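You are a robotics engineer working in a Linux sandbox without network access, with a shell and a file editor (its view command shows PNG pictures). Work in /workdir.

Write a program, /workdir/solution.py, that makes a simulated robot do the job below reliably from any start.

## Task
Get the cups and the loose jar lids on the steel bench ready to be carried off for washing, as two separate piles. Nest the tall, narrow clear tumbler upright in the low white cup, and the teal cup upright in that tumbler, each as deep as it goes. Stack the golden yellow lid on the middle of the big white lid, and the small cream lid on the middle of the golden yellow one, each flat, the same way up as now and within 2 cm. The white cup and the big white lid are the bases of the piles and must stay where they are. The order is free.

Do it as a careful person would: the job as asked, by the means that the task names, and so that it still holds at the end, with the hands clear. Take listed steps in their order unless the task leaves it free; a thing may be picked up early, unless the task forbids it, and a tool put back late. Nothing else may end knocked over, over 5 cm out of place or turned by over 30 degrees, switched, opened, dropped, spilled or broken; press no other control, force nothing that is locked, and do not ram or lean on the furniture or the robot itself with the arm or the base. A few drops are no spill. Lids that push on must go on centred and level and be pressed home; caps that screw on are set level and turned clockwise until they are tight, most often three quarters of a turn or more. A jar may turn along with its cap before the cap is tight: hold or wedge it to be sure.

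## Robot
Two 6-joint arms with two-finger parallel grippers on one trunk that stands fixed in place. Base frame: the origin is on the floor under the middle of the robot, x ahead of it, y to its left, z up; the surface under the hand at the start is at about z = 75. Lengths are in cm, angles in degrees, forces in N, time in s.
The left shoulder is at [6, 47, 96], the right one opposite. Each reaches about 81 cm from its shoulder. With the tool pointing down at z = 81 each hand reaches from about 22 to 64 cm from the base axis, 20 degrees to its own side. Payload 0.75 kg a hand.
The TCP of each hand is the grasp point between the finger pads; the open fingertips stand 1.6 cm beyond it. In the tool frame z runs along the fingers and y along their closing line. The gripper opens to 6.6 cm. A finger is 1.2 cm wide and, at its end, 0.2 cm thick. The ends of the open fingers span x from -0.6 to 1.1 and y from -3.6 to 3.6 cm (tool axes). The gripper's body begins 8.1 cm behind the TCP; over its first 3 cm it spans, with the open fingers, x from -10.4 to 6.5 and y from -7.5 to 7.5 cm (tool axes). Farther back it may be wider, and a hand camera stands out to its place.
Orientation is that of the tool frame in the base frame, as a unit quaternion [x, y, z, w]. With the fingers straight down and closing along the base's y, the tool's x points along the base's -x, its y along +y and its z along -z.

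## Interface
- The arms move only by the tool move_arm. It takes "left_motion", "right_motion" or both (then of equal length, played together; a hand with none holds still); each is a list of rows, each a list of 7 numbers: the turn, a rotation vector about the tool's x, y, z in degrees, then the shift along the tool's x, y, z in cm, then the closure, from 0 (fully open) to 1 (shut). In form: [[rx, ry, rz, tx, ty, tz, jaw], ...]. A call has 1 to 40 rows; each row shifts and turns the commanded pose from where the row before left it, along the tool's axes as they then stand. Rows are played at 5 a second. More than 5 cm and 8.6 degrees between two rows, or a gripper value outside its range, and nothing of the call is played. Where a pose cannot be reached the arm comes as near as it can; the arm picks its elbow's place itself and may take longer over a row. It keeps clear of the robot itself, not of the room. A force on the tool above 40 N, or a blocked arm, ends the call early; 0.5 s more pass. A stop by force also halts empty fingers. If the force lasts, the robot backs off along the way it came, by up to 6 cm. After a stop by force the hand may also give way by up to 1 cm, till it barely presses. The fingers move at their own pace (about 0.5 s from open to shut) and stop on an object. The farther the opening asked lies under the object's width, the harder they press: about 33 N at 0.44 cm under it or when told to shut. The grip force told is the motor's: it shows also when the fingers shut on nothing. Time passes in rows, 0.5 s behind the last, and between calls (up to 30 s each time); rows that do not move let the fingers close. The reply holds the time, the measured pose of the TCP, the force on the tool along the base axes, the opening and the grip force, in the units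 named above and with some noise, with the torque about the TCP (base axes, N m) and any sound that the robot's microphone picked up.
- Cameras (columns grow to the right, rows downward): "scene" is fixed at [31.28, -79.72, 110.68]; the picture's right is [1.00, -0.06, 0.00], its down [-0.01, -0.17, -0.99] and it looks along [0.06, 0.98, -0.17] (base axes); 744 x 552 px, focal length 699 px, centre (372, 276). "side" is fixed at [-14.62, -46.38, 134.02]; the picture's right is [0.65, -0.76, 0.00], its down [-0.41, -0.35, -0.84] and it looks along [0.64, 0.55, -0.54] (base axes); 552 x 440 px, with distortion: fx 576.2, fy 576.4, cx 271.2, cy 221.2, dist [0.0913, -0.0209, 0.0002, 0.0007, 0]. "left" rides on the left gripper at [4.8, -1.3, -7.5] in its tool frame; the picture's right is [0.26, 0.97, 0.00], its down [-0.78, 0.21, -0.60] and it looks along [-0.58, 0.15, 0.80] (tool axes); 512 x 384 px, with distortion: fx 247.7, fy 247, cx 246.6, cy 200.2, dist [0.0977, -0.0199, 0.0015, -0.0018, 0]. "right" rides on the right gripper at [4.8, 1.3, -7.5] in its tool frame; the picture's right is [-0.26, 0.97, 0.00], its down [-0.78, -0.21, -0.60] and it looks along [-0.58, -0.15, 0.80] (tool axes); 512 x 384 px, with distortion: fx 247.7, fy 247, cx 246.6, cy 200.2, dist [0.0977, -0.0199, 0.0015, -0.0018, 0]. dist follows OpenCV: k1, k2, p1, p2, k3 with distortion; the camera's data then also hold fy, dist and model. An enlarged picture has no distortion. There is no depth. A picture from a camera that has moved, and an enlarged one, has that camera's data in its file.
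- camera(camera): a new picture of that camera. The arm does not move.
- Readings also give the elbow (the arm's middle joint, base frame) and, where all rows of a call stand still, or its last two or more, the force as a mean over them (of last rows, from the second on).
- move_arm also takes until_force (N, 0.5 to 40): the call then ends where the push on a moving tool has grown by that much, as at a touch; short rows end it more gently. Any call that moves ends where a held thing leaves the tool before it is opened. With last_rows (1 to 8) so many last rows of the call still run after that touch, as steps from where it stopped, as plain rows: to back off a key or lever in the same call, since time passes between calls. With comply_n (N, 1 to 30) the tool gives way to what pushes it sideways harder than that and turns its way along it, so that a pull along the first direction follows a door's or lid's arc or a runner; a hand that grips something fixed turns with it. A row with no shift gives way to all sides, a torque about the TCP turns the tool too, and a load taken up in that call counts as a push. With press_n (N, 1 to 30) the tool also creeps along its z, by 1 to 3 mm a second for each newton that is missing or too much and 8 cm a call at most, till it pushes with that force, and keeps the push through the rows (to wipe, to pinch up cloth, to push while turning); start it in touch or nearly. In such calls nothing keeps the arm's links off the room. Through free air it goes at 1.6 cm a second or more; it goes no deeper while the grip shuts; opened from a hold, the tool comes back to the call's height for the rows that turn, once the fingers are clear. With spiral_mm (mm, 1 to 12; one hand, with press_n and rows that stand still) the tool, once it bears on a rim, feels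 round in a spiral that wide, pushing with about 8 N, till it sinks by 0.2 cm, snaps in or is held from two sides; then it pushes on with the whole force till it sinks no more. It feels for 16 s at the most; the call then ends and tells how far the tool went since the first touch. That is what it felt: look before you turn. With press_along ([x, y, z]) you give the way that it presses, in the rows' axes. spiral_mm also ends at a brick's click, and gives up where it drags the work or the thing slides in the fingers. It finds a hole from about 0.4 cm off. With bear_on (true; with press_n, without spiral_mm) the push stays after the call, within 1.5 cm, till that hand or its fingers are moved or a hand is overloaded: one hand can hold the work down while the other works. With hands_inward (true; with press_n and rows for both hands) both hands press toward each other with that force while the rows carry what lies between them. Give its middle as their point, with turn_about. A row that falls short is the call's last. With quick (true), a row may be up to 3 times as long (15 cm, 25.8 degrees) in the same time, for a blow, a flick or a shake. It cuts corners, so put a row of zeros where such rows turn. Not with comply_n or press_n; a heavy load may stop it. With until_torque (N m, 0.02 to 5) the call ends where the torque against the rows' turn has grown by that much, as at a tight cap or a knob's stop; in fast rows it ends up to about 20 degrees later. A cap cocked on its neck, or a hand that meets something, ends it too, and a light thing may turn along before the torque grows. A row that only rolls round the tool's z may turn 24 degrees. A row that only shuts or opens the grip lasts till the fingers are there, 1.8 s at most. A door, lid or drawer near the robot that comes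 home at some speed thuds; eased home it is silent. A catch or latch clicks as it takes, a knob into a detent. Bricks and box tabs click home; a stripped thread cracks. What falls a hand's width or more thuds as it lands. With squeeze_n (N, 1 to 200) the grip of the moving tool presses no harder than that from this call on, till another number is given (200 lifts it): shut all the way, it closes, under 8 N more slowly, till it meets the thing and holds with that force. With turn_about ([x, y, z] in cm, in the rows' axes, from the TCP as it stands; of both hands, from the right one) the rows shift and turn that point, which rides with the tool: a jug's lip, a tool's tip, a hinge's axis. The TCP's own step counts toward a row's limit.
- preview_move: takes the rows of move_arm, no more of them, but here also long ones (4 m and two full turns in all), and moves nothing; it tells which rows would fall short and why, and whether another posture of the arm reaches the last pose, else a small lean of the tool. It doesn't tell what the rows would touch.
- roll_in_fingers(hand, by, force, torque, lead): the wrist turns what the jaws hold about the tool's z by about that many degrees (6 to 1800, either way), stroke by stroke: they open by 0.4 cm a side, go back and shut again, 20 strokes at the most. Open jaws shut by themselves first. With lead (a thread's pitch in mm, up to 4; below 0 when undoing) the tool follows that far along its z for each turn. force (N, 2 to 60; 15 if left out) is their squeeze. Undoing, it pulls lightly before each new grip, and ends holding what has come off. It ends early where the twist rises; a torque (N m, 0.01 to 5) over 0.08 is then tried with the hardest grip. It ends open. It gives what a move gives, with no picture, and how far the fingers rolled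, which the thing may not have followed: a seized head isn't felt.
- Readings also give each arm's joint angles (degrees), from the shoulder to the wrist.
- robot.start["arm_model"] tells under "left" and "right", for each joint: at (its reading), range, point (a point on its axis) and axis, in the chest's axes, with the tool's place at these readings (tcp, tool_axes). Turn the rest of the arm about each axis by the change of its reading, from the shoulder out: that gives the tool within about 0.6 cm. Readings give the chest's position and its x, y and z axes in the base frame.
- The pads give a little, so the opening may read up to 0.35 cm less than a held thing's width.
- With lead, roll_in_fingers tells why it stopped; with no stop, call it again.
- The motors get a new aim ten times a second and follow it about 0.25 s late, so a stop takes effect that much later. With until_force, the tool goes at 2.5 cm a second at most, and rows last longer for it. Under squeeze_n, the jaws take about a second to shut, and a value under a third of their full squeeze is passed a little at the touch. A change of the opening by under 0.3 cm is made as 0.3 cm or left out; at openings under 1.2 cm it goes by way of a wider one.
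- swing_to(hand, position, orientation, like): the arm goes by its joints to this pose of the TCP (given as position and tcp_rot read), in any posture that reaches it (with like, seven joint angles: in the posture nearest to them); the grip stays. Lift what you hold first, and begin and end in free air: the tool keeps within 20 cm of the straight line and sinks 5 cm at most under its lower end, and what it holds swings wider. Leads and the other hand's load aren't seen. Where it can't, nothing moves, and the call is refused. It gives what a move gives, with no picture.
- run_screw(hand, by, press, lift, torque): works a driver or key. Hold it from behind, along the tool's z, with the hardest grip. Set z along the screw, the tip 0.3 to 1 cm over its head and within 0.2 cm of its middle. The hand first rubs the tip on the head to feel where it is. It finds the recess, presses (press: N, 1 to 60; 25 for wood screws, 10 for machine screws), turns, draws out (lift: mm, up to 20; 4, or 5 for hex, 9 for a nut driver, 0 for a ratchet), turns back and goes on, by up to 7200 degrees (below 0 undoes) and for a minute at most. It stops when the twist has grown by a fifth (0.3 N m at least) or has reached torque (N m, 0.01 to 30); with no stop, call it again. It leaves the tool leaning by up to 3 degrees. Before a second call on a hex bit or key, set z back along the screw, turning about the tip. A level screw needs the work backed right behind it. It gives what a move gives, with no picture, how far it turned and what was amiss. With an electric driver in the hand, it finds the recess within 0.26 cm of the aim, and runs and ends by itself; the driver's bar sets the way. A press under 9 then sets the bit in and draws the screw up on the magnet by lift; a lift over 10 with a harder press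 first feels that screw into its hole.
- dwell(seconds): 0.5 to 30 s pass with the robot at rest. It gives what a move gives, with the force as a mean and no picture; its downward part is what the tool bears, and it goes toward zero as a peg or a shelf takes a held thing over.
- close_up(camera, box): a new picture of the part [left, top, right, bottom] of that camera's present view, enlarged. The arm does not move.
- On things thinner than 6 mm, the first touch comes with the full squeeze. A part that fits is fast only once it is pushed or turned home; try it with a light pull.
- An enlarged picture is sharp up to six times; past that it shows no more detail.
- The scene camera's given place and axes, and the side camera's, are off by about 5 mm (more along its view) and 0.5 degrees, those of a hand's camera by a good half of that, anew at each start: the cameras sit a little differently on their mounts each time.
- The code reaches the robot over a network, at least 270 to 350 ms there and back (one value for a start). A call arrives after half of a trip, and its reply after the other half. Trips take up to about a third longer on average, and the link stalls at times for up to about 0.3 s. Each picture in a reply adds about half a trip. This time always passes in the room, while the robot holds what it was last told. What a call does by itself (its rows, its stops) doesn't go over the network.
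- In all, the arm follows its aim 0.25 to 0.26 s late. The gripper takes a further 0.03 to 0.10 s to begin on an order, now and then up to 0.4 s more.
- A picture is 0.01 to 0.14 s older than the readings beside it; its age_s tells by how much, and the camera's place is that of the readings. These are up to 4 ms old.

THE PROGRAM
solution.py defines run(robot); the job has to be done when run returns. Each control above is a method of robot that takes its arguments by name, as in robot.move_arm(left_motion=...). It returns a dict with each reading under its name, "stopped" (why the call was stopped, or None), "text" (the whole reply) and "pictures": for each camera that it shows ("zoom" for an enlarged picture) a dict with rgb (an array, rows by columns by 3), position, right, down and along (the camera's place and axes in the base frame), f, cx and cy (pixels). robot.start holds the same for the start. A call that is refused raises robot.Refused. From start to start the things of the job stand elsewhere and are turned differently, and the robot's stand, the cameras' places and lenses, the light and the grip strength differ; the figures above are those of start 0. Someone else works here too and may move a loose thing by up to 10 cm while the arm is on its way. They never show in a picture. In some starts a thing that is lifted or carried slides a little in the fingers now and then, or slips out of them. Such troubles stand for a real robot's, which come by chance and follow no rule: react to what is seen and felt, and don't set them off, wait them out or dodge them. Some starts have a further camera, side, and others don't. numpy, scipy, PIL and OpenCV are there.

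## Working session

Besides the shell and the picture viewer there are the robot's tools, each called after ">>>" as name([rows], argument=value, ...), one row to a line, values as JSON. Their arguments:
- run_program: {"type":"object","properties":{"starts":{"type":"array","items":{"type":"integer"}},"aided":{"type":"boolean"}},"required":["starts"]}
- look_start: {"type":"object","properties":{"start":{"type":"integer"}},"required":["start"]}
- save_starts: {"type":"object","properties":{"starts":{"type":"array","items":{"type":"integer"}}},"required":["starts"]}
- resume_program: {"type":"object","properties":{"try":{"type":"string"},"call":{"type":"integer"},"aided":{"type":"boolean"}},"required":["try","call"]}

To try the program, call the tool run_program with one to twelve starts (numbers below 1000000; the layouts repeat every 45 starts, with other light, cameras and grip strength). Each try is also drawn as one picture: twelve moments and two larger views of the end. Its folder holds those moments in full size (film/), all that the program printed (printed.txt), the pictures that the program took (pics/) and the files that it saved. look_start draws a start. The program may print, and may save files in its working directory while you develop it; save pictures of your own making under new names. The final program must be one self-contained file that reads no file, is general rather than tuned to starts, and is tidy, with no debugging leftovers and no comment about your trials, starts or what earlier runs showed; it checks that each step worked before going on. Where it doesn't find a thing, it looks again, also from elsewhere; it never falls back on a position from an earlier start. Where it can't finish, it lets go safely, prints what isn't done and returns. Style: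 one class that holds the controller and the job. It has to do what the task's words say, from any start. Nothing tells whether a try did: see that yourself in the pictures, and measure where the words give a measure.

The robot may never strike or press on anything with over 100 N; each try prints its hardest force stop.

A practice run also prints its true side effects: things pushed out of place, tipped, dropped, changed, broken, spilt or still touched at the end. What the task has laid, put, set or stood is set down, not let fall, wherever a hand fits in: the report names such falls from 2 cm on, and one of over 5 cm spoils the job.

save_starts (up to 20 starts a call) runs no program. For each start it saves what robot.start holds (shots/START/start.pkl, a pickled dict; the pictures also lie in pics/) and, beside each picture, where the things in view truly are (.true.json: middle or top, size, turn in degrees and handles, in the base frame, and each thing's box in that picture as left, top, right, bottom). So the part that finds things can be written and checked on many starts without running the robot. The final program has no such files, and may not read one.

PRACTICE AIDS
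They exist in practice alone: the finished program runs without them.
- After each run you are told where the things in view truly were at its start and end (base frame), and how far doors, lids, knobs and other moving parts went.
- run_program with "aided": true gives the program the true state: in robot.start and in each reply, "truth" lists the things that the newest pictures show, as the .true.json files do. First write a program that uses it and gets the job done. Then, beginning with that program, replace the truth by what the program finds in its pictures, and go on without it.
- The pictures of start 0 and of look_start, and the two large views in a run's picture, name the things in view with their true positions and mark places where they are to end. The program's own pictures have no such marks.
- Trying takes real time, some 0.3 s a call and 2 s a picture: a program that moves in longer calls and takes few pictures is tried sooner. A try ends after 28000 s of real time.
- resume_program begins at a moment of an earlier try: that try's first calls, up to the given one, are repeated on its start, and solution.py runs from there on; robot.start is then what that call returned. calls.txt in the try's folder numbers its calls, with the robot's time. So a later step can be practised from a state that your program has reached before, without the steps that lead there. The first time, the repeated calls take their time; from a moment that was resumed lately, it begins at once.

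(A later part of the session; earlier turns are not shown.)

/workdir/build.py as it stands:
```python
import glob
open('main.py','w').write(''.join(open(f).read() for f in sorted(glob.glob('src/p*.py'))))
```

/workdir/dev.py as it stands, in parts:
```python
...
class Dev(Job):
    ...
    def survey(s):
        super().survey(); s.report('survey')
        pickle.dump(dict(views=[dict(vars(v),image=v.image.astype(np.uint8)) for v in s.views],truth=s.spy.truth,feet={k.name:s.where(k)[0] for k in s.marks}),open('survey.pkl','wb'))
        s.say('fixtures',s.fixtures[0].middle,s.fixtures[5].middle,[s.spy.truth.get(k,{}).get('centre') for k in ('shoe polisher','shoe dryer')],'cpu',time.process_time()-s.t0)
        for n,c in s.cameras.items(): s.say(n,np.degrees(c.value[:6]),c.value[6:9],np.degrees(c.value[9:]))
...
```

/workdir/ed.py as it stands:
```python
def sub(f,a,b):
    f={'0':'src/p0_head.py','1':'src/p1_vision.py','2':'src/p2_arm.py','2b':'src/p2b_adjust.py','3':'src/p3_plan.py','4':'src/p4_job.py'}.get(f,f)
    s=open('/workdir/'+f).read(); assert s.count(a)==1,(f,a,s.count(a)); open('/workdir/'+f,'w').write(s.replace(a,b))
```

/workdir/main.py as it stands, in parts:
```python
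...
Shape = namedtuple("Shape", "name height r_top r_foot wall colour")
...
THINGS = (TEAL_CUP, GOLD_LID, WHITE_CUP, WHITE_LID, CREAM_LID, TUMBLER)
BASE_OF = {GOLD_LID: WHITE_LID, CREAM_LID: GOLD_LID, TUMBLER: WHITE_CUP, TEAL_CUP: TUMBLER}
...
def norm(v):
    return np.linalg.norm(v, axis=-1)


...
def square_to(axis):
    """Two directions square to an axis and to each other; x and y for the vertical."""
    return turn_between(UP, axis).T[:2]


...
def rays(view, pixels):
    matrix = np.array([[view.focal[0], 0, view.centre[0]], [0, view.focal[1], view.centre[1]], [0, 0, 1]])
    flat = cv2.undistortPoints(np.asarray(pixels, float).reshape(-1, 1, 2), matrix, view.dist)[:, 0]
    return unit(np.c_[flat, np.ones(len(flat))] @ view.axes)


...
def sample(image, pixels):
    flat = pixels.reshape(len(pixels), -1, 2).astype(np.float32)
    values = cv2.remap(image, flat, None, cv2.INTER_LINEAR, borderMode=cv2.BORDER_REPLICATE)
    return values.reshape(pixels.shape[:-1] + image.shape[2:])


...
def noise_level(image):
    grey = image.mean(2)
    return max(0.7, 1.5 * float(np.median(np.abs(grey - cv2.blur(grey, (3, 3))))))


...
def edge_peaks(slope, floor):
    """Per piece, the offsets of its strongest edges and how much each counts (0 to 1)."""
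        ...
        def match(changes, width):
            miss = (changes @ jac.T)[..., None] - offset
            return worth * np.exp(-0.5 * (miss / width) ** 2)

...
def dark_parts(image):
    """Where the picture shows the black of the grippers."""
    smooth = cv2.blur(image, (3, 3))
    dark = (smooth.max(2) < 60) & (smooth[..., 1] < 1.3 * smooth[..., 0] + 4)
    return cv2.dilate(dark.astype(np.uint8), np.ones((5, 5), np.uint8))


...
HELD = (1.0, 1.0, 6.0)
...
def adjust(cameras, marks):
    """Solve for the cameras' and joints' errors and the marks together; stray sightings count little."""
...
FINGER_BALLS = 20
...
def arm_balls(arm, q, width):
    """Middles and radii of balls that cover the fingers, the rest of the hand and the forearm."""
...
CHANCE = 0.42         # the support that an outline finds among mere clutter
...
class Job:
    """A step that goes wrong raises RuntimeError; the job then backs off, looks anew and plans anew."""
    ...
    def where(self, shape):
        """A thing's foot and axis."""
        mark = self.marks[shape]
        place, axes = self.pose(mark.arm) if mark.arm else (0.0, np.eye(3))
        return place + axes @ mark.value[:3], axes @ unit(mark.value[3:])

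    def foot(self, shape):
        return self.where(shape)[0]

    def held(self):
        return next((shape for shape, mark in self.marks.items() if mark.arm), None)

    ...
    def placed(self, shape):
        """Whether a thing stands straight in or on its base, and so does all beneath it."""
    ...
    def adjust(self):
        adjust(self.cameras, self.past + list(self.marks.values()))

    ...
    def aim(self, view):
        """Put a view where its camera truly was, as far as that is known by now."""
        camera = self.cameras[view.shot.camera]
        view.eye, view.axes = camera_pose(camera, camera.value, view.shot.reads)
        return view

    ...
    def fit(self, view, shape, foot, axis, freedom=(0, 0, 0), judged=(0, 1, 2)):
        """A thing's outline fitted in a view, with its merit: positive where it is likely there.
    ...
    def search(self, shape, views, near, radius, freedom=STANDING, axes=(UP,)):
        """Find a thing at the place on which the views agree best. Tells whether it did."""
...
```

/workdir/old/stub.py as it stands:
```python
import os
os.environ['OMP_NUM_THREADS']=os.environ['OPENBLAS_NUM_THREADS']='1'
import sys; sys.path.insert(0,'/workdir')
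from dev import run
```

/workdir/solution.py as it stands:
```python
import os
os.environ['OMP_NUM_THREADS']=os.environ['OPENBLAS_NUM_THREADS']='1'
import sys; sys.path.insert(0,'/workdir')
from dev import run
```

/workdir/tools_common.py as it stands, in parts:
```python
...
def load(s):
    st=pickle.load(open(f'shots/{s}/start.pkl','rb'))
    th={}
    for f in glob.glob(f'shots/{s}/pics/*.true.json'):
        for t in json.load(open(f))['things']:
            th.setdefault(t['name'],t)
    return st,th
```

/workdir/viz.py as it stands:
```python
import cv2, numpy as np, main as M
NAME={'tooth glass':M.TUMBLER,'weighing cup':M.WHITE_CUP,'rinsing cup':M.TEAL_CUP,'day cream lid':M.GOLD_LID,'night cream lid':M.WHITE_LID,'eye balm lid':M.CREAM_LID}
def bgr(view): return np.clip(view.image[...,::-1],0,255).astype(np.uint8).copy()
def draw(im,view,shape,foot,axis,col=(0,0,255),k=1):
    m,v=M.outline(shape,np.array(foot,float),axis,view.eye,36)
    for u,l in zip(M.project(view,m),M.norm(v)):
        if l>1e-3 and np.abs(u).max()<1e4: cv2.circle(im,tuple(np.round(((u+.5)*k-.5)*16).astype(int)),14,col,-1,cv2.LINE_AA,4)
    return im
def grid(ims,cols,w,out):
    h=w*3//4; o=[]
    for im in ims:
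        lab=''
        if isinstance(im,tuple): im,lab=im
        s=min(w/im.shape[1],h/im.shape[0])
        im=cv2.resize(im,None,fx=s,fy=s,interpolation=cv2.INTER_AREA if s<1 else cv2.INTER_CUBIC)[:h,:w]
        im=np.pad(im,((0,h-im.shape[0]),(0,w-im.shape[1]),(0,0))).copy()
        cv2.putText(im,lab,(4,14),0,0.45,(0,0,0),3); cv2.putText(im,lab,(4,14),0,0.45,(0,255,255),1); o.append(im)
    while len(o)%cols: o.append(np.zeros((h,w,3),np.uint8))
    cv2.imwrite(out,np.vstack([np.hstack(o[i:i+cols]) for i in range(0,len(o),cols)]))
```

>>> save_starts(starts=[45,46,47,48,53,60,65,98,90,91,92,93,94,95,96])

```text
shots/45: start.pkl, pics/000_scene.true.json, pics/000_right.true.json, pics/000_left.true.json, pics/000_side.true.json
shots/46: start.pkl, pics/000_scene.true.json, pics/000_right.true.json, pics/000_left.true.json, pics/000_side.true.json
shots/47: start.pkl, pics/000_scene.true.json, pics/000_right.true.json, pics/000_left.true.json, pics/000_side.true.json
shots/48: start.pkl, pics/000_scene.true.json, pics/000_right.true.json, pics/000_left.true.json, pics/000_side.true.json
shots/53: start.pkl, pics/000_scene.true.json, pics/000_right.true.json, pics/000_left.true.json, pics/000_side.true.json
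shots/60: start.pkl, pics/000_scene.true.json, pics/000_right.true.json, pics/000_left.true.json, pics/000_side.true.json
shots/65: start.pkl, pics/000_scene.true.json, pics/000_right.true.json, pics/000_left.true.json, pics/000_side.true.json
shots/98: start.pkl, pics/000_scene.true.json, pics/000_right.true.json, pics/000_left.true.json, pics/000_side.true.json
shots/90: start.pkl, pics/000_scene.true.json, pics/000_right.true.json, pics/000_left.true.json, pics/000_side.true.json
shots/91: start.pkl, pics/000_scene.true.json, pics/000_right.true.json, pics/000_left.true.json, pics/000_side.true.json
shots/92: start.pkl, pics/000_scene.true.json, pics/000_right.true.json, pics/000_left.true.json, pics/000_side.true.json
shots/93: start.pkl, pics/000_scene.true.json, pics/000_right.true.json, pics/000_left.true.json, pics/000_side.true.json
shots/94: start.pkl, pics/000_scene.true.json, pics/000_right.true.json, pics/000_left.true.json, pics/000_side.true.json
shots/95: start.pkl, pics/000_scene.true.json, pics/000_right.true.json, pics/000_left.true.json, pics/000_side.true.json
shots/96: start.pkl, pics/000_scene.true.json, pics/000_right.true.json, pics/000_left.true.json, pics/000_side.true.json
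```

>>> save_starts(starts=[97,100,101,102,103,104,99,143,180,183,186,189,192,198,201])

```text
shots/97: start.pkl, pics/000_scene.true.json, pics/000_right.true.json, pics/000_left.true.json, pics/000_side.true.json
shots/100: start.pkl, pics/000_scene.true.json, pics/000_right.true.json, pics/000_left.true.json, pics/000_side.true.json
shots/101: start.pkl, pics/000_scene.true.json, pics/000_right.true.json, pics/000_left.true.json, pics/000_side.true.json
shots/102: start.pkl, pics/000_scene.true.json, pics/000_right.true.json, pics/000_left.true.json, pics/000_side.true.json
shots/103: start.pkl, pics/000_scene.true.json, pics/000_right.true.json, pics/000_left.true.json, pics/000_side.true.json
shots/104: start.pkl, pics/000_scene.true.json, pics/000_right.true.json, pics/000_left.true.json, pics/000_side.true.json
shots/99: start.pkl, pics/000_scene.true.json, pics/000_right.true.json, pics/000_left.true.json, pics/000_side.true.json
shots/143: start.pkl, pics/000_scene.true.json, pics/000_right.true.json, pics/000_left.true.json, pics/000_side.true.json
shots/180: start.pkl, pics/000_scene.true.json, pics/000_right.true.json, pics/000_left.true.json, pics/000_side.true.json
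shots/183: start.pkl, pics/000_scene.true.json, pics/000_right.true.json, pics/000_left.true.json, pics/000_side.true.json
shots/186: start.pkl, pics/000_scene.true.json, pics/000_right.true.json, pics/000_left.true.json, pics/000_side.true.json
shots/189: start.pkl, pics/000_scene.true.json, pics/000_right.true.json, pics/000_left.true.json, pics/000_side.true.json
shots/192: start.pkl, pics/000_scene.true.json, pics/000_right.true.json, pics/000_left.true.json, pics/000_side.true.json
shots/198: start.pkl, pics/000_scene.true.json, pics/000_right.true.json, pics/000_left.true.json, pics/000_side.true.json
shots/201: start.pkl, pics/000_scene.true.json, pics/000_right.true.json, pics/000_left.true.json, pics/000_side.true.json
```

```bash
cd /workdir && cat tools_common.py; python3 - <<'E'
import pickle,numpy as np,cv2,viz
d=pickle.load(open('runs/022_start195/survey.pkl','rb'))
print(d['views'][1].keys(), d['truth']['weighing cup'])
ims=[]
for i,box in ((0,(280,320,400,440)),(1,(290,60,410,150)),(5,(290,20,410,130)),(8,(30,40,150,140))):
    im=d['views'][i]['image']; l,t,r,b=box; c=im[t:b,l:r]
    print(i,[np.percentile(c[...,k],[50,90,99]) for k in range(3)])
    ims.append((c[...,::-1].copy(),str(i)))
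for i,box in ((0,(280,320,400,440)),(1,(290,60,410,150)),(5,(290,20,410,130)),(8,(30,40,150,140))):
    im=d['views'][i]['image']; l,t,r,b=box; c=im[t:b,l:r]
    ims.append((np.clip((c[...,::-1].astype(float)-205)*5,0,255).astype(np.uint8),str(i)+' stretched'))
viz.grid(ims,4,400,'view/s195b.jpg')
E
```

```text
import pickle, json, numpy as np, glob, os
def load(s):
    st=pickle.load(open(f'shots/{s}/start.pkl','rb'))
    th={}
    for f in glob.glob(f'shots/{s}/pics/*.true.json'):
        for t in json.load(open(f))['things']:
            th.setdefault(t['name'],t)
    return st,th
dict_keys(['image', 'eye', 'axes', 'focal', 'centre', 'dist', 'dark', 'shot']) {'name': 'weighing cup', 'centre': [30.7, -8.0, 78.0], 'size': [9.0, 8.6, 6.0], 'yaw': -93.0, 'tilt': 0, 'foot_top_z': [75.0, 81.0]}
0 [array([235., 255., 255.]), array([229., 255., 255.]), array([214., 255., 255.])]
1 [array([205., 239., 241.]), array([199., 239., 241.]), array([184., 234., 236.])]
5 [array([212., 235., 237.]), array([207., 235., 237.]), array([194., 230., 233.])]
8 [array([213., 255., 255.]), array([205., 255., 255.]), array([192., 255., 255.])]
```

View /workdir/view/s195b.jpg

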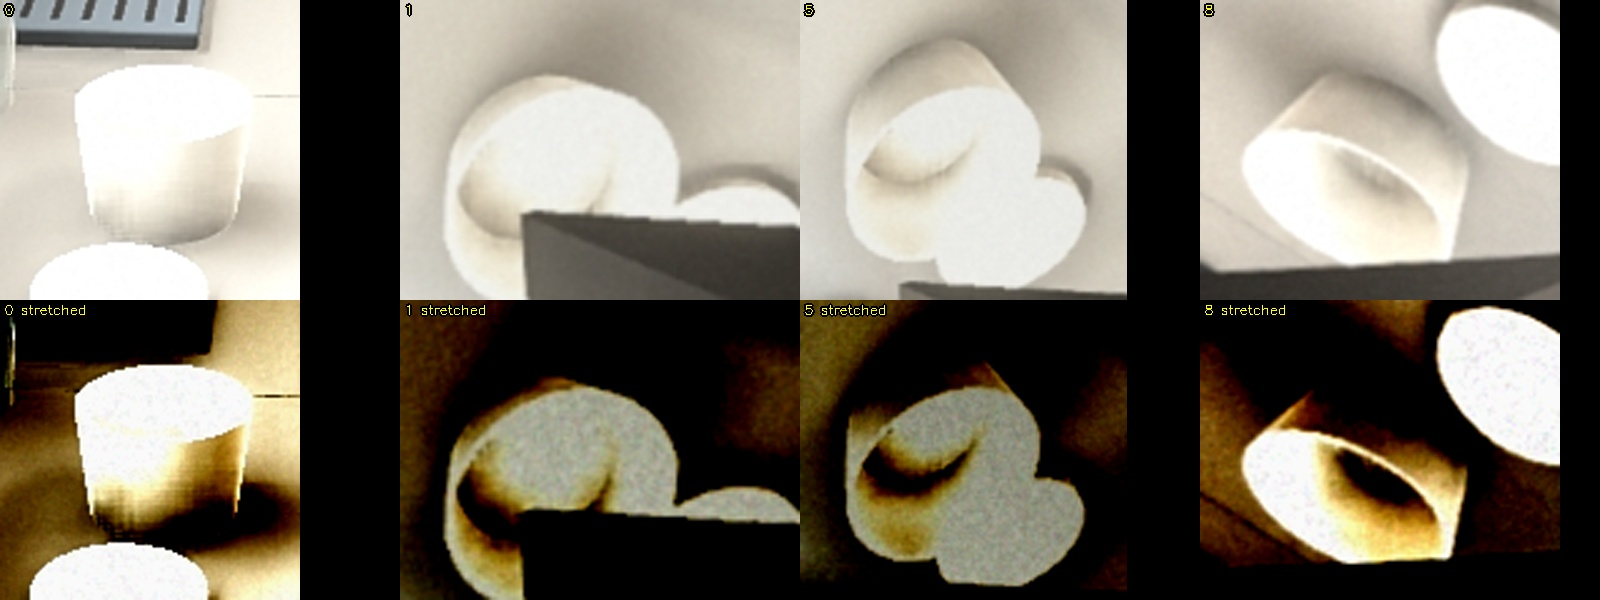

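```bash
cd /workdir && cat > t_surv.py <<'E'
"""Replay of the survey's search on saved views: best and runner-up merits, errors."""
import os
os.environ['OMP_NUM_THREADS']=os.environ['OPENBLAS_NUM_THREADS']='1'
import sys,time,glob,re,pickle,numpy as np,cv2,importlib
from types import SimpleNamespace as NS
M=importlib.import_module(os.environ.get('MOD','main'))
from tools_common import load
cv2.setNumThreads(1)
np.set_printoptions(precision=2,suppress=True,linewidth=200)
NAME={'tooth glass':M.TUMBLER,'weighing cup':M.WHITE_CUP,'rinsing cup':M.TEAL_CUP,'day cream lid':M.GOLD_LID,'night cream lid':M.WHITE_LID,'eye balm lid':M.CREAM_LID}
SH={v:k for k,v in NAME.items()}
S={int(re.search(r'start(\d+)',f)[1]):f for f in sorted(glob.glob('runs/*/survey.pkl'))}
def setup(s,noside,n=10):
    st,th=load(s); d=pickle.load(open(S[s],'rb'))
    if noside or not any(v['shot'].camera=='side' for v in d['views']): st['pictures'].pop('side',None)
    j=M.Job(NS(start=st,Refused=KeyError)); views=[]
    count=6+3+any(v['shot'].camera=='side' for v in d['views'])
    for v in d['views'][:count]:
        if v['shot'].camera not in j.cameras: continue
        w=NS(**v); w.image=w.image.astype(np.float32)
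        if hasattr(M,'glare'): w.glare=M.glare(w.image)
        if w.shot.camera in M.HANDS: w.dark=M.dark_parts(w.image)
        views.append(w)
    for h,a in j.arms.items(): a.read=views[-1].shot.reads[h]
    return j,views,th
def one(a):
    s,noside=a; j,views,th=setup(s,noside); hyp=[]; j.say=lambda *w: hyp.append(w[1:]) if 'hypoth' in w[0] else None
    for sh in M.THINGS: j.search(sh,views,M.WORK_AREA,M.WORK_SIZE)
    for shape,mark in j.marks.items():
        fits=[j.fit(j.aim(v),shape,*j.where(shape)) for v in views]; mark.fits=[f for f in fits if f and f.good] or mark.fits
    j.adjust(); out={}
    for sh in M.THINGS:
        t=np.array(th[SH[sh]]['centre'][:2]); H=[(h[3],M.norm(h[1][:2]-t)) for h in hyp if h[0]==sh.name]
        out[sh.name]=(max([m for m,e in H if e<3.5],default=-9),max([m for m,e in H if e>=3.5],default=-9),j.foot(sh)[:2]-t if sh in j.marks else np.array([np.nan]*2),len(j.marks[sh].fits) if sh in j.marks else 0)
    return s,out
if __name__=='__main__':
    from multiprocessing import Pool
    noside='noside' in sys.argv; starts=[int(x) for x in sys.argv[1:] if x.isdigit()] or sorted(S)
    t=time.time(); R=dict(Pool(2).map(one,[(s,noside) for s in starts],1)); print('time',time.time()-t)
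    for sh in M.THINGS:
        r={s:o[sh.name] for s,o in R.items()}; own=np.array([x[0] for x in r.values()])
        rel=np.array([M.norm(R[s][sh.name][2]-np.nanmedian([x[2] for x in R[s].values()],0)) for s in r])
        print(f'{sh.name:14s} merit',np.percentile(own,[0,5,25,50]),'low',[(s,round(r[s][0],2)) for s in sorted(r,key=lambda s:r[s][0])[:4]],
              'false',[(s,round(r[s][1],2)) for s in sorted(r,key=lambda s:-r[s][1])[:3]],'rel err',np.nanpercentile(rel,[50,90,100]),'missed',[s for s in r if not M.norm(r[s][2])<2.5])
E
cp main.py main_v5.py; cp -r src src_v5; MOD=main_v5 python3 t_surv.py noside
python3 - <<'E'
import pickle,numpy as np
np.set_printoptions(precision=2,suppress=True)
for r in pickle.load(open('/workdir/runs/022_start195/stats.pkl','rb')):
    if r[0]=='golden lid': print(r[1],'%.2f %.2f'%r[2:4],r[4],r[5:])
E
```

```text
Still running in the background as job /tmp/bash_jobs.1000/343ec31a20a2 (pid 17023).
```

```bash
cat /tmp/bash_jobs.1000/343ec31a20a2/stdout /tmp/bash_jobs.1000/343ec31a20a2/stderr | cut -c1-330 | head -60
```

```text
scene 0.85 1.00 [-0.14  0.8  -0.17] (1, False, True)
right 0.83 1.00 [ 0.03  0.8  -0.18] (1, False, True)
left 0.87 1.00 [-0.22  0.76 -0.19] (1, False, True)
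scene 0.80 0.93 [-0.15  0.75 -0.18] (1, False, True)
right 0.87 1.00 [-0.    0.77 -0.16] (1, False, True)
left 0.86 0.78 [-0.36  0.71 -0.2 ] (1, False, True)
scene 0.78 0.71 [-0.13  0.79 -0.21] (1, True, True)
right 0.82 0.91 [ 0.15  0.69 -0.13] (1, True, True)
left 0.87 0.50 [-0.16  0.7  -0.21] (1, True, True)
scene 0.67 0.81 [0.15 0.28 0.02] (1, True, True)
right 0.85 0.85 [0.51 0.23 0.07] (1, True, True)
left 0.75 0.57 [0.09 0.28 0.03] (1, True, True)
scene 0.65 0.81 [0.14 0.26 0.02] (1, True, False)
right 0.86 0.85 [0.48 0.24 0.06] (1, True, False)
left 0.72 0.50 [ 0.11  0.48 -0.03] (1, True, False)
scene 0.68 0.78 [0.14 0.28 0.01] (1, True, True)
right 0.82 0.84 [0.52 0.25 0.05] (1, True, True)
left 0.82 0.48 [-0.    0.41  0.  ] (1, True, True)
scene 0.64 0.80 [0.15 0.25 0.02] (1, True, False)
right 0.85 0.85 [0.5  0.27 0.04] (1, True, False)
left 0.75 0.48 [ 0.11  0.47 -0.02] (1, True, False)
scene 0.68 0.78 [0.15 0.26 0.03] (1, True, True)
right 0.87 0.77 [0.48 0.25 0.04] (1, True, True)
left 0.82 0.50 [ 0.09  0.43 -0.  ] (1, True, True)
scene 0.64 0.78 [0.14 0.26 0.02] (1, True, False)
right 0.86 0.85 [0.49 0.23 0.06] (1, True, False)
left 0.75 0.46 [0.08 0.45 0.  ] (1, True, False)
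scene 0.67 0.78 [0.15 0.26 0.02] (1, True, True)
right 0.87 0.80 [0.47 0.25 0.05] (1, True, True)
left 0.83 0.44 [ 0.06  0.42 -0.01] (1, True, True)
scene 0.66 0.76 [0.14 0.25 0.01] (1, True, False)
right 0.84 0.86 [0.49 0.23 0.06] (1, True, False)
left 0.79 0.42 [0.08 0.46 0.02] (1, True, False)
scene 0.71 0.76 [0.14 0.26 0.02] (1, True, True)
right 0.83 0.82 [0.53 0.24 0.07] (1, True, True)
left 0.80 0.44 [ 0.    0.42 -0.  ] (1, True, True)
scene 0.68 0.76 [0.15 0.24 0.02] (1, True, False)
right 0.84 0.86 [0.51 0.27 0.05] (1, True, False)
left 0.80 0.40 [0.11 0.46 0.01] (1, True, False)
scene 0.70 0.76 [0.15 0.26 0.02] (1, True, True)
right 0.86 0.78 [0.47 0.25 0.05] (1, True, True)
left 0.79 0.48 [-0.01  0.24  0.03] (1, True, True)
scene 0.68 0.76 [0.15 0.25 0.02] (1, True, False)
right 0.83 0.84 [0.49 0.29 0.06] (1, True, False)
left 0.80 0.42 [0.07 0.43 0.03] (1, True, False)
scene 0.70 0.76 [0.14 0.25 0.02] (1, True, True)
right 0.82 0.82 [0.5  0.24 0.06] (1, True, True)
left 0.81 0.48 [0.07 0.41 0.01] (1, True, True)
scene 0.67 0.76 [0.15 0.24 0.03] (1, True, False)
right 0.83 0.84 [0.48 0.25 0.05] (1, True, False)
left 0.81 0.44 [0.09 0.44 0.03] (1, True, False)
scene 0.72 0.82 [ 0.1   0.23 -0.01] (1, True, True)
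right 0.83 0.98 [0.34 0.3  0.04] (1, True, True)
left 0.82 0.58 [ 0.15  0.46 -0.02] (1, True, True)
scene 0.70 0.82 [ 0.11  0.23 -0.01] (1, True, True)
right 0.84 0.94 [0.33 0.37 0.01] (1, True, True)
left 0.78 0.58 [ 0.15  0.46 -0.02] (1, True, True)
scene 0.66 0.79 [ 0.12  0.28 -0.01] (1, True, False)
right 0.87 0.95 [0.32 0.22 0.03] (1, True, False)
left 0.78 0.60 [0.12 0.47 0.01] (1, True, False)
```

```bash
cd /workdir; grep -vE "^(scene|right|left) " /tmp/bash_jobs.1000/343ec31a20a2/stdout | cut -c1-330; cat /tmp/bash_jobs.1000/343ec31a20a2/stderr | tail -5; ls runs/022_start195/*.jpg | head -8; grep -n "== look" runs/022_start195/log.txt | head -6 | cut -c1-250
```

```text
    return self._map_async(func, iterable, mapstar, chunksize).get()
           ~~~~~~~~~~~~~~~~~~~~~~~~~~~~~~~~~~~~~~~~~~~~~~~~~~~~~~~^^
    raise self._value
KeyError: 'shot'
runs/022_start195/look00.jpg
runs/022_start195/look01.jpg
runs/022_start195/look02.jpg
runs/022_start195/look03.jpg
runs/022_start195/look04.jpg
runs/022_start195/look05.jpg
runs/022_start195/look06.jpg
runs/022_start195/look07.jpg
86: 57   206  == look golden  err[ 0.23 -0.35  0.03] tilt 0.0/0 z75.0 yaw 90.0
94: 61   211  == look golden  err[ 0.22 -0.36  0.03] tilt 0.0/0 z75.0 yaw 90.0
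104: 67   219  == look golden  err[ 0.24 -0.37  0.02] tilt 1.3/1 z76.6 yaw 90.0 rel36 -3 w5.4 grip[ 0.6  -0.13  1.86]
114: 71   224  == look golden  err[ 0.12 -0.15  0.13] tilt 0.2/0 z77.6 yaw 90.0 rel36 -2 w5.4 grip[ 0.6  -0.13  1.86] | white l err[ 0.22 -0.17  0.03] tilt 0.1/0 z75.0 yaw 90.0
142: 87   282  == look teal cu err[-0.13 -0.52 -0.05] tilt 0.1/0 z75.0 yaw -101.0 | white l err[ 0.15 -0.13  0.04] tilt 0.1/0 z75.0 yaw 90.0 | cream l err[ 0.24 -0.25  0.03] tilt 0.0/0 z75.0 yaw 90.0 | clear t err[-0.01 -0.46 -0.06] tilt 0.0/0 z75.0 
152: 91   291  == look golden  err[ 0.12 -0.22  0.12] tilt 0.4/0 z77.5 yaw 90.0 rel36 -2 w5.4 grip[ 0.6  -0.13  1.86] | white l err[ 0.14 -0.13  0.04] tilt 0.1/0 z75.0 yaw 90.0
```

View /workdir/runs/022_start195/look04.jpg

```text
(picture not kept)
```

```bash
cd /workdir; python3 - <<'E'
import pickle,glob,numpy as np,re
np.set_printoptions(precision=2,suppress=True,linewidth=200)
ok=[f for f in sorted(glob.glob('runs/*/survey.pkl')) if 'shot' in pickle.load(open(f,'rb'))['views'][0]]
print(len(ok),ok[0]); open('good_surveys.txt','w').write('\n'.join(ok))
R=[r+(f,) for f in glob.glob('runs/*/stats.pkl') if '195' not in f for r in pickle.load(open(f,'rb'))]
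for n in ('golden lid','cream lid','white lid','white cup','teal cup','clear tumbler'):
    c=np.array([r[4] for r in R if r[0]==n and r[2]>0.55 and r[5]==1 and np.any(r[4])])
    print(n,len(c)); print(np.percentile(c,[0,0.5,2,50,98,99.5,100],axis=0).T)
d=pickle.load(open(sorted(set(glob.glob('runs/*/survey.pkl'))-set(ok))[0],'rb')); print(d['views'][1].keys())
E
```

```text
40 runs/012_start20/survey.pkl
golden lid 1513
[[-1.14 -0.83 -0.59 -0.12  0.32  0.51  0.62]
 [-0.25  0.09  0.21  0.76  0.87  0.88  1.22]
 [-1.06 -0.23 -0.22 -0.18 -0.01  0.08  0.7 ]]
cream lid 2622
[[-1.13 -0.54 -0.1   0.34  0.68  0.83  1.21]
 [-0.64 -0.26 -0.09  0.09  0.15  0.16  0.24]
 [-0.07 -0.06 -0.05 -0.02  0.09  0.18  1.05]]
white lid 715
[[-0.93 -0.64 -0.14  0.36  0.6   0.63  0.71]
 [-0.51 -0.13 -0.1  -0.    0.06  0.08  0.34]
 [-0.65 -0.05 -0.03  0.01  0.06  0.2   0.92]]
white cup 971
[[-0.67 -0.51 -0.39  0.09  0.53  0.71  0.92]
 [-0.53 -0.06 -0.03  0.01  0.08  0.08  0.1 ]
 [-0.07 -0.05 -0.03 -0.    0.03  0.04  0.12]]
teal cup 2772
[[-1.38 -1.26 -1.1  -0.53  0.1   0.25  0.64]
 [-1.07 -0.8  -0.7  -0.37 -0.11 -0.04  0.01]
 [-0.01  0.07  0.22  0.7   1.28  1.34  1.57]]
clear tumbler 2109
[[-0.48 -0.24 -0.2   0.05  0.61  0.77  1.58]
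 [-0.67 -0.13 -0.08 -0.01  0.1   0.11  0.14]
 [-0.14 -0.05 -0.04  0.02  0.06  0.09  0.22]]
dict_keys(['camera', 'image', 'eye', 'axes', 'focal', 'centre', 'dist', 'dark', 'reads', 'widths'])
```

```bash
cd /workdir; cat > t_glare.py <<'E'
import pickle,numpy as np,cv2,viz,glob
from main import noise_level
def glare(image):
    smooth=cv2.GaussianBlur(image,(0,0),1.0)
    ceiling=cv2.blur(image,(7,7)).max((0,1))
    return (smooth>ceiling*0.975).all(2),ceiling
ims=[]
d=pickle.load(open('runs/022_start195/survey.pkl','rb'))
I=[d['views'][i]['image'] for i in (0,1,3,5,8,10,13,9)]
I+=[cv2.imread(f'shots/{s}/pics/000_{c}.png')[...,::-1] for s,c in ((271,'side'),(229,'right'),(251,'left'),(386,'side'),(298,'left'),(343,'right'),(254,'scene'),(246,'side'))]
for im in I:
    g,c=glare(im.astype(np.float32)); o=im[...,::-1].copy(); o[g]=(255,0,255); ims.append((o,f'{c.round()} n{noise_level(im.astype(np.float32)):.1f}'))
viz.grid(ims,4,400,'view/glare.jpg')
E
python3 t_glare.py
```

```text
(no output)
```

View /workdir/view/glare.jpg

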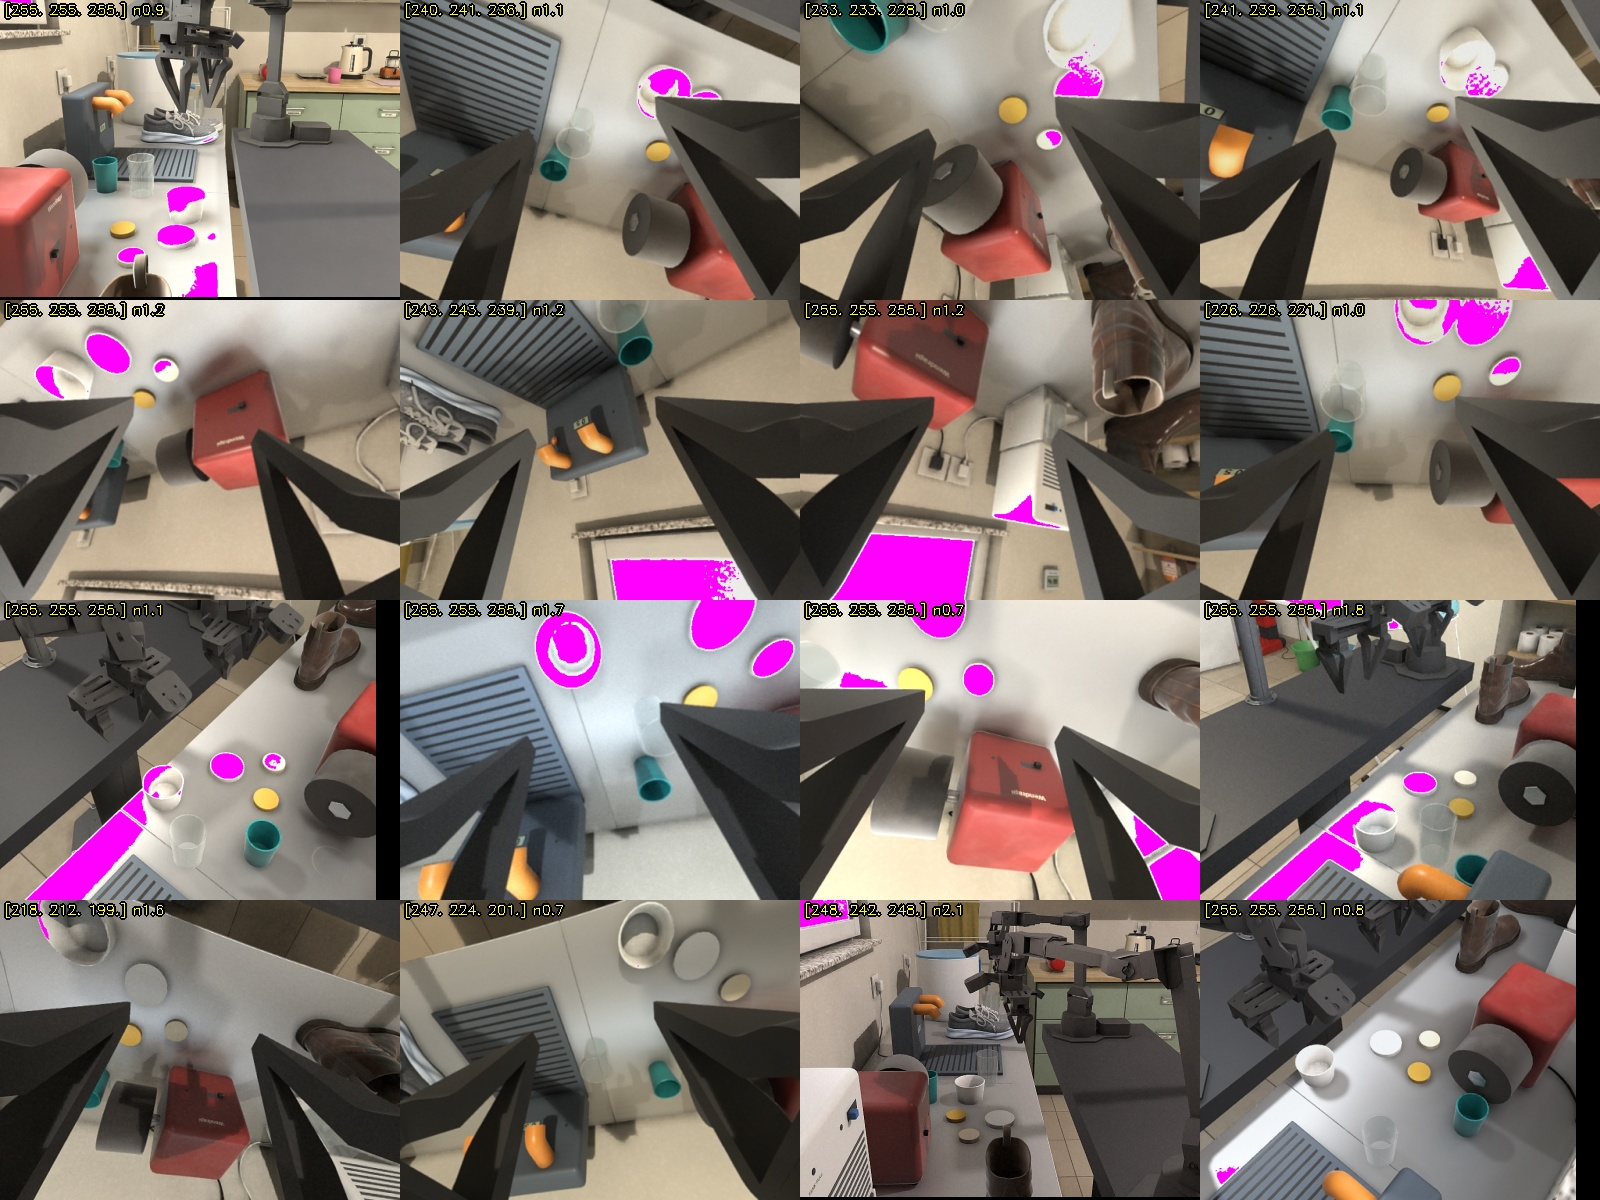

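```bash
cd /workdir; sed -i "s#^S={.*#S={int(re.search(r'start(\\\\d+)',f)[1]):f for f in sorted(glob.glob('runs/*/survey.pkl')) if f>'runs/012'}#" t_surv.py; grep -n "^S=" t_surv.py; cat > t_fing.py <<'E'
from t_surv import *
from main import *
import viz,json
from PIL import Image
ims=[]
for s,i in ((195,1),(195,6),(97,3),(192,7)):
    j,views,th=setup(s,False); v=j.aim(views[i]); a=j.arms[v.shot.camera]
    m,r=arm_balls(a,v.shot.reads[a.hand]+j.cameras[a.hand].value[:6],6.6); m,r=m[:20],r[:20]
    px=np.mgrid[0:384,0:512][::-1].reshape(2,-1).T; d=rays(v,px); t=m-v.eye
    hit=(norm(t[None]-(d@t.T)[...,None]*d[:,None])<r).any(1).reshape(384,512)
    im=viz.bgr(v); im[v.dark>0]=(im[v.dark>0]*0.5+(0,0,100)).astype(np.uint8)
    cs,_=cv2.findContours(hit.astype(np.uint8),cv2.RETR_LIST,cv2.CHAIN_APPROX_NONE); cv2.drawContours(im,cs,-1,(0,255,0),1); ims.append((im,f'{s} {i}'))
viz.grid(ims,2,640,'view/fing.jpg')
E
python3 t_fing.py
```

```text
12:S={int(re.search(r'start(\d+)',f)[1]):f for f in sorted(glob.glob('runs/*/survey.pkl')) if f>'runs/012'}
```

View /workdir/view/fing.jpg

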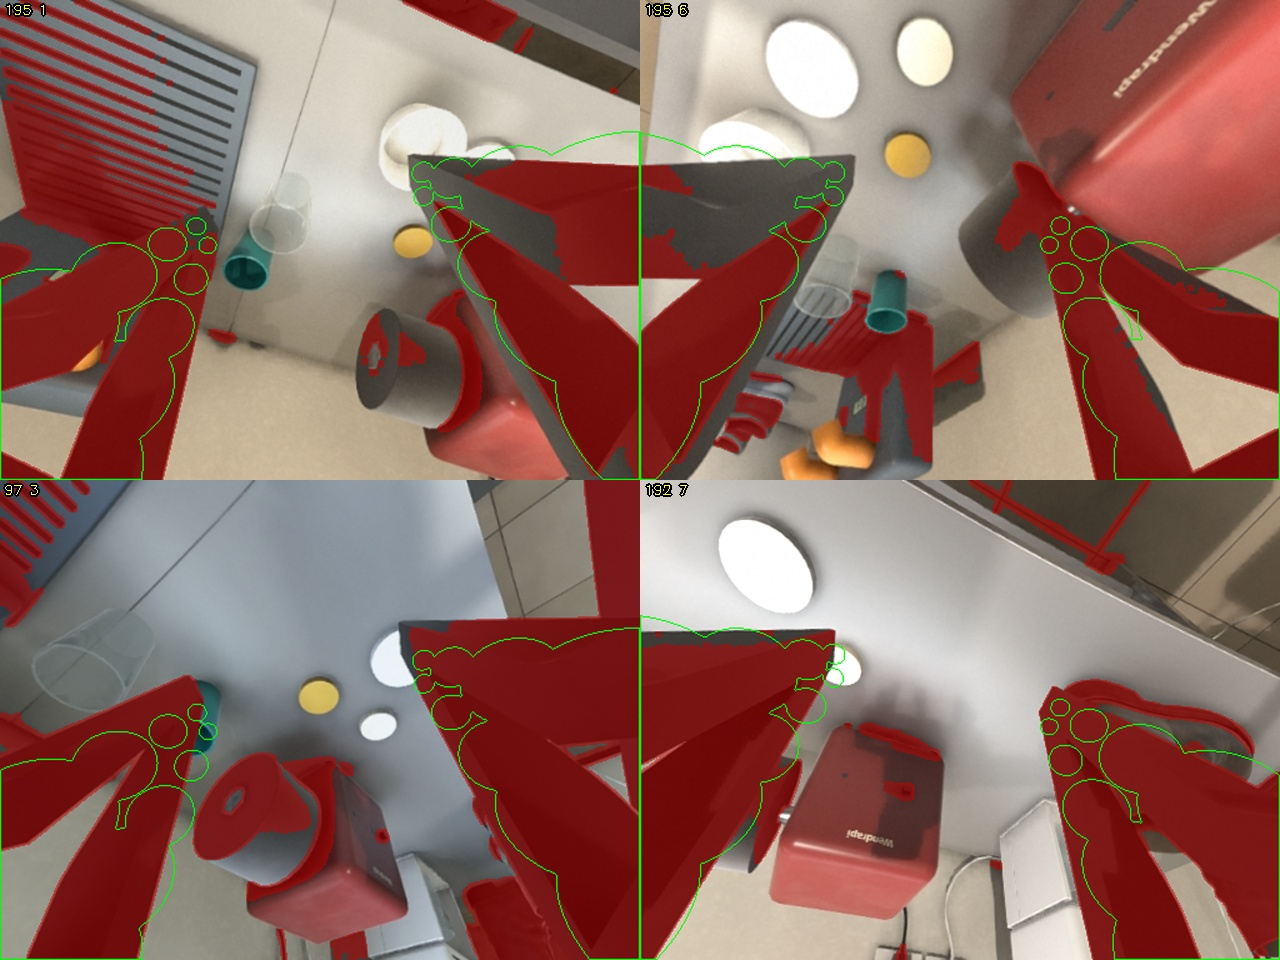

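```bash
cd /workdir; (MOD=main_v5 python3 t_surv.py noside > surv_v5.txt 2>&1 &) ; python3 - <<'E'
from ed import sub
sub('0','''GOLD_LID = Shape("golden lid", 1.25, 2.77, 2.78, 0.0, ((-1.2, 1), (0.33, 3), (-0.6, 0.15)))
CREAM_LID = Shape("cream lid", 1.25, 2.67, 2.68, 0.0, ((-0.15, 2), (-0.35, 0.33), (-0.2, 0.2)))''',
'''GOLD_LID = Shape("golden lid", 1.25, 2.77, 2.78, 0.0, ((-1.2, 1), (0.2, 3), (-0.6, 0.15)))
CREAM_LID = Shape("cream lid", 1.25, 2.67, 2.68, 0.0, ((-0.15, 2), (-0.35, 0.25), (-0.2, 0.2)))''')
sub('1','''def make_view(picture):''','''CHANCE = 0.42   # the support that an outline finds among mere clutter


def make_view(picture):''')
sub('4','''CHANCE = 0.42         # the support that an outline finds among mere clutter
''','')
sub('1','''def edge_maps(view, bins=8):''','''def glare(image):
    """Where the picture is so near its brightest that edges may be burnt out."""
    smooth = cv2.blur(image, (3, 3))
    return (smooth > 0.88 * np.maximum(cv2.blur(image, (7, 7)).max((0, 1)), 215)).all(2).astype(np.float32)


def edge_maps(view, bins=8):''')
sub('1','''    return np.array(maps)
''','''    return np.maximum(maps, 0.15 * glare(view.image))
''')
sub('1','''    return SimpleNamespace(slope=slope, jacobian=np.c_[pull, lever @ square_to(axis).T], seen=seen,
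                           weight=length / length.mean())''','''    return SimpleNamespace(slope=slope, jacobian=np.c_[pull, lever @ square_to(axis).T], seen=seen,
                           weight=length / length.mean(), burnt=sample(view.glare, pixel[:, None])[:, 0])''')
sub('1','''        offset, worth = edge_peaks(edges.slope, floor)
''','''        offset, worth = edge_peaks(edges.slope, floor)
        least = 0.0 if draws else CHANCE * edges.burnt   # a burnt-out piece speaks neither for nor against
''')
sub('1','''(match(changes, width).max(-1) * weight).mean(-1)''','''(np.maximum(match(changes, width).max(-1), least) * weight).mean(-1)''')
sub('4','''        view = make_view(picture)
        if camera.arm:''','''        view = make_view(picture)
        view.glare = glare(view.image)
        if camera.arm:''')
sub('4','''            if hand != shot.camera:
                balls.append(arm_balls(arm, q, shot.widths[hand]))
''','''            count = FINGER_BALLS if hand == shot.camera else None
            balls.append([part[:count] for part in arm_balls(arm, q, shot.widths[hand])])
''')
sub('4','''freedom=(0, 0, 0), judged=(0, 1, 2)):''','''freedom=(0, 0, 0), leeway=0.0):''')
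sub('4','''        `judged` names the parts of its colour that have to be right.
''','''        `leeway` widens the ranges within which its colour has to lie.
''')
sub('4','''        right_colour = all(shape.colour[i][0] <= colour[i] <= shape.colour[i][1] for i in judged)
        fit.colour, fit.telling = colour, 3 - len(judged)   #dbg
''','''        low, high = np.transpose(shape.colour)
        right_colour = ((low - leeway <= colour) & (colour <= high + leeway)).all()
        fit.colour, fit.telling = colour, 1 + 2 * (np.min(leeway) > 1)   #dbg
''')
sub('4','''        judged = () if covered else (1, 2)
''','''        leeway = np.inf if covered else ANY_LIGHT
''')
sub('4','''axis, freedom, judged))]''','''axis, freedom, leeway))]''')
sub('4','''*guess, HELD, (1, 2))))''','''*guess, HELD, ANY_LIGHT)))''')
sub('4','''SEATED = 0.5 ''','''ANY_LIGHT = (np.inf, 0.1, 0.05)   # leeway in colour for a known thing, which may be shaded or dazzling
SEATED = 0.5 ''')
sub('4','''    ((32, 14, 108, 20, 10), (30, 20, 110, -25, 35)''','''    ((31, 16, 105, 80, 5), (30, 20, 110, -25, 35)''')
sub('4','''        """The first thing that is not in place yet and can be put there."""
        ready = (s for s, base in BASE_OF.items() if self.fixtures and s in self.marks and self.placed(base))
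''','''        """The first thing that is not in place yet and can be put there. None is taken while one is missing."""
        complete = self.fixtures and len(self.marks) == len(THINGS)
        ready = (s for s, base in BASE_OF.items() if (complete or s == self.held()) and self.placed(base))
''')
E
python3 build.py; sleep 400; cat surv_v5.txt
```

```text
(no output)
```

```bash
cd /workdir; while pgrep -f t_surv.py >/dev/null; do sleep 5; done; cat surv_v5.txt | cut -c1-300
```

```text
Still running in the background as job /tmp/bash_jobs.1000/1b23f3a74db3 (pid 17282).
```

```bash
cd /workdir; kill -- -$(cat /tmp/bash_jobs.1000/1b23f3a74db3/pid); ps aux | grep "python3" | head -5 | cut -c1-150; cat surv_v5.txt | cut -c1-300
```

```text
agent    17657  0.0  0.0   4320  2676 ?        S    14:04   0:00 grep python3
```

```bash
cd /workdir; sleep 45; cat surv_v5.txt | cut -c1-300; time python3 t_surv.py noside 195 97 | cut -c1-300
```

```text
time 1006.1890585422516
teal cup       merit [0.85 0.9  1.33 1.68] low [(60, np.float64(0.85)), (53, np.float64(0.9)), (201, np.float64(0.9)), (143, np.float64(1.02))] false [(65, np.float64(2.3)), (20, np.float64(2.02)), (46, np.float64(1.96))] rel err [0.09 0.2  0.32] missed []
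golden lid     merit [2.35 2.82 3.34 3.66] low [(60, np.float64(2.35)), (180, np.float64(2.8)), (93, np.float64(2.84)), (48, np.float64(2.88))] false [(20, -9), (28, -9), (45, -9)] rel err [0.03 0.08 0.09] missed []
white cup      merit [-9.    0.53  0.74  0.94] low [(195, -9), (94, np.float64(0.46)), (28, np.float64(0.57)), (99, np.float64(0.6))] false [(101, np.float64(0.26)), (189, np.float64(0.2)), (45, np.float64(0.19))] rel err [0.1  0.25 0.29] missed [195]
white lid      merit [0.76 1.02 1.73 2.11] low [(46, np.float64(0.76)), (195, np.float64(0.91)), (20, np.float64(1.08)), (98, np.float64(1.26))] false [(100, np.float64(-0.07)), (96, np.float64(-0.14)), (189, np.float64(-0.15))] rel err [0.06 0.12 0.17] missed []
cream lid      merit [1.92 2.04 2.26 2.51] low [(195, np.float64(1.92)), (60, np.float64(1.98)), (98, np.float64(2.08)), (93, np.float64(2.17))] false [(46, np.float64(0.63)), (100, np.float64(0.6)), (92, np.float64(0.49))] rel err [0.08 0.14 0.21] missed []
clear tumbler  merit [0.47 0.68 0.94 1.23] low [(60, np.float64(0.47)), (45, np.float64(0.64)), (93, np.float64(0.69)), (91, np.float64(0.7))] false [(183, np.float64(0.09)), (189, np.float64(0.05)), (201, np.float64(-0.26))] rel err [0.11 0.22 0.26] missed [60]
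time 70.26525402069092
teal cup       merit [1.09 1.14 1.32 1.55] low [(195, np.float64(1.09)), (97, np.float64(2.0))] false [(195, -9), (97, -9)] rel err [0.14 0.16 0.17] missed []
golden lid     merit [3.25 3.27 3.34 3.42] low [(97, np.float64(3.25)), (195, np.float64(3.59))] false [(195, -9), (97, -9)] rel err [0.02 0.02 0.02] missed []
white cup      merit [1.2  1.2  1.23 1.26] low [(195, np.float64(1.2)), (97, np.float64(1.33))] false [(97, np.float64(0.12)), (195, np.float64(-0.01))] rel err [0.11 0.18 0.2 ] missed []
white lid      merit [1.35 1.37 1.48 1.61] low [(195, np.float64(1.35)), (97, np.float64(1.88))] false [(97, np.float64(-0.75)), (195, np.float64(-0.81))] rel err [0.05 0.05 0.05] missed []
cream lid      merit [2.12 2.13 2.15 2.17] low [(195, np.float64(2.12)), (97, np.float64(2.22))] false [(195, np.float64(0.54)), (97, -9)] rel err [0.07 0.07 0.08] missed []
clear tumbler  merit [1.21 1.24 1.37 1.52] low [(195, np.float64(1.21)), (97, np.float64(1.82))] false [(97, np.float64(-0.62)), (195, -9)] rel err [0.1  0.13 0.14] missed []
real	1m11.241s
user	2m9.095s
sys	0m2.053s
```

```bash
cd /workdir; sed -i 's/round(r\[s\]\[0\],2)/round(float(r[s][0]),2)/; s/round(r\[s\]\[1\],2)/round(float(r[s][1]),2)/' t_surv.py; cp main.py main_v6.py; (MOD=main_v6 nice python3 t_surv.py noside > surv_v6.txt 2>&1 &); cat > dev_cfg.py <<'E'
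CFG={s:dict(noside=True) for s in (195,271,229,386,298,343)}
E
cp old/stub.py solution.py
```

```text
(no output)
```

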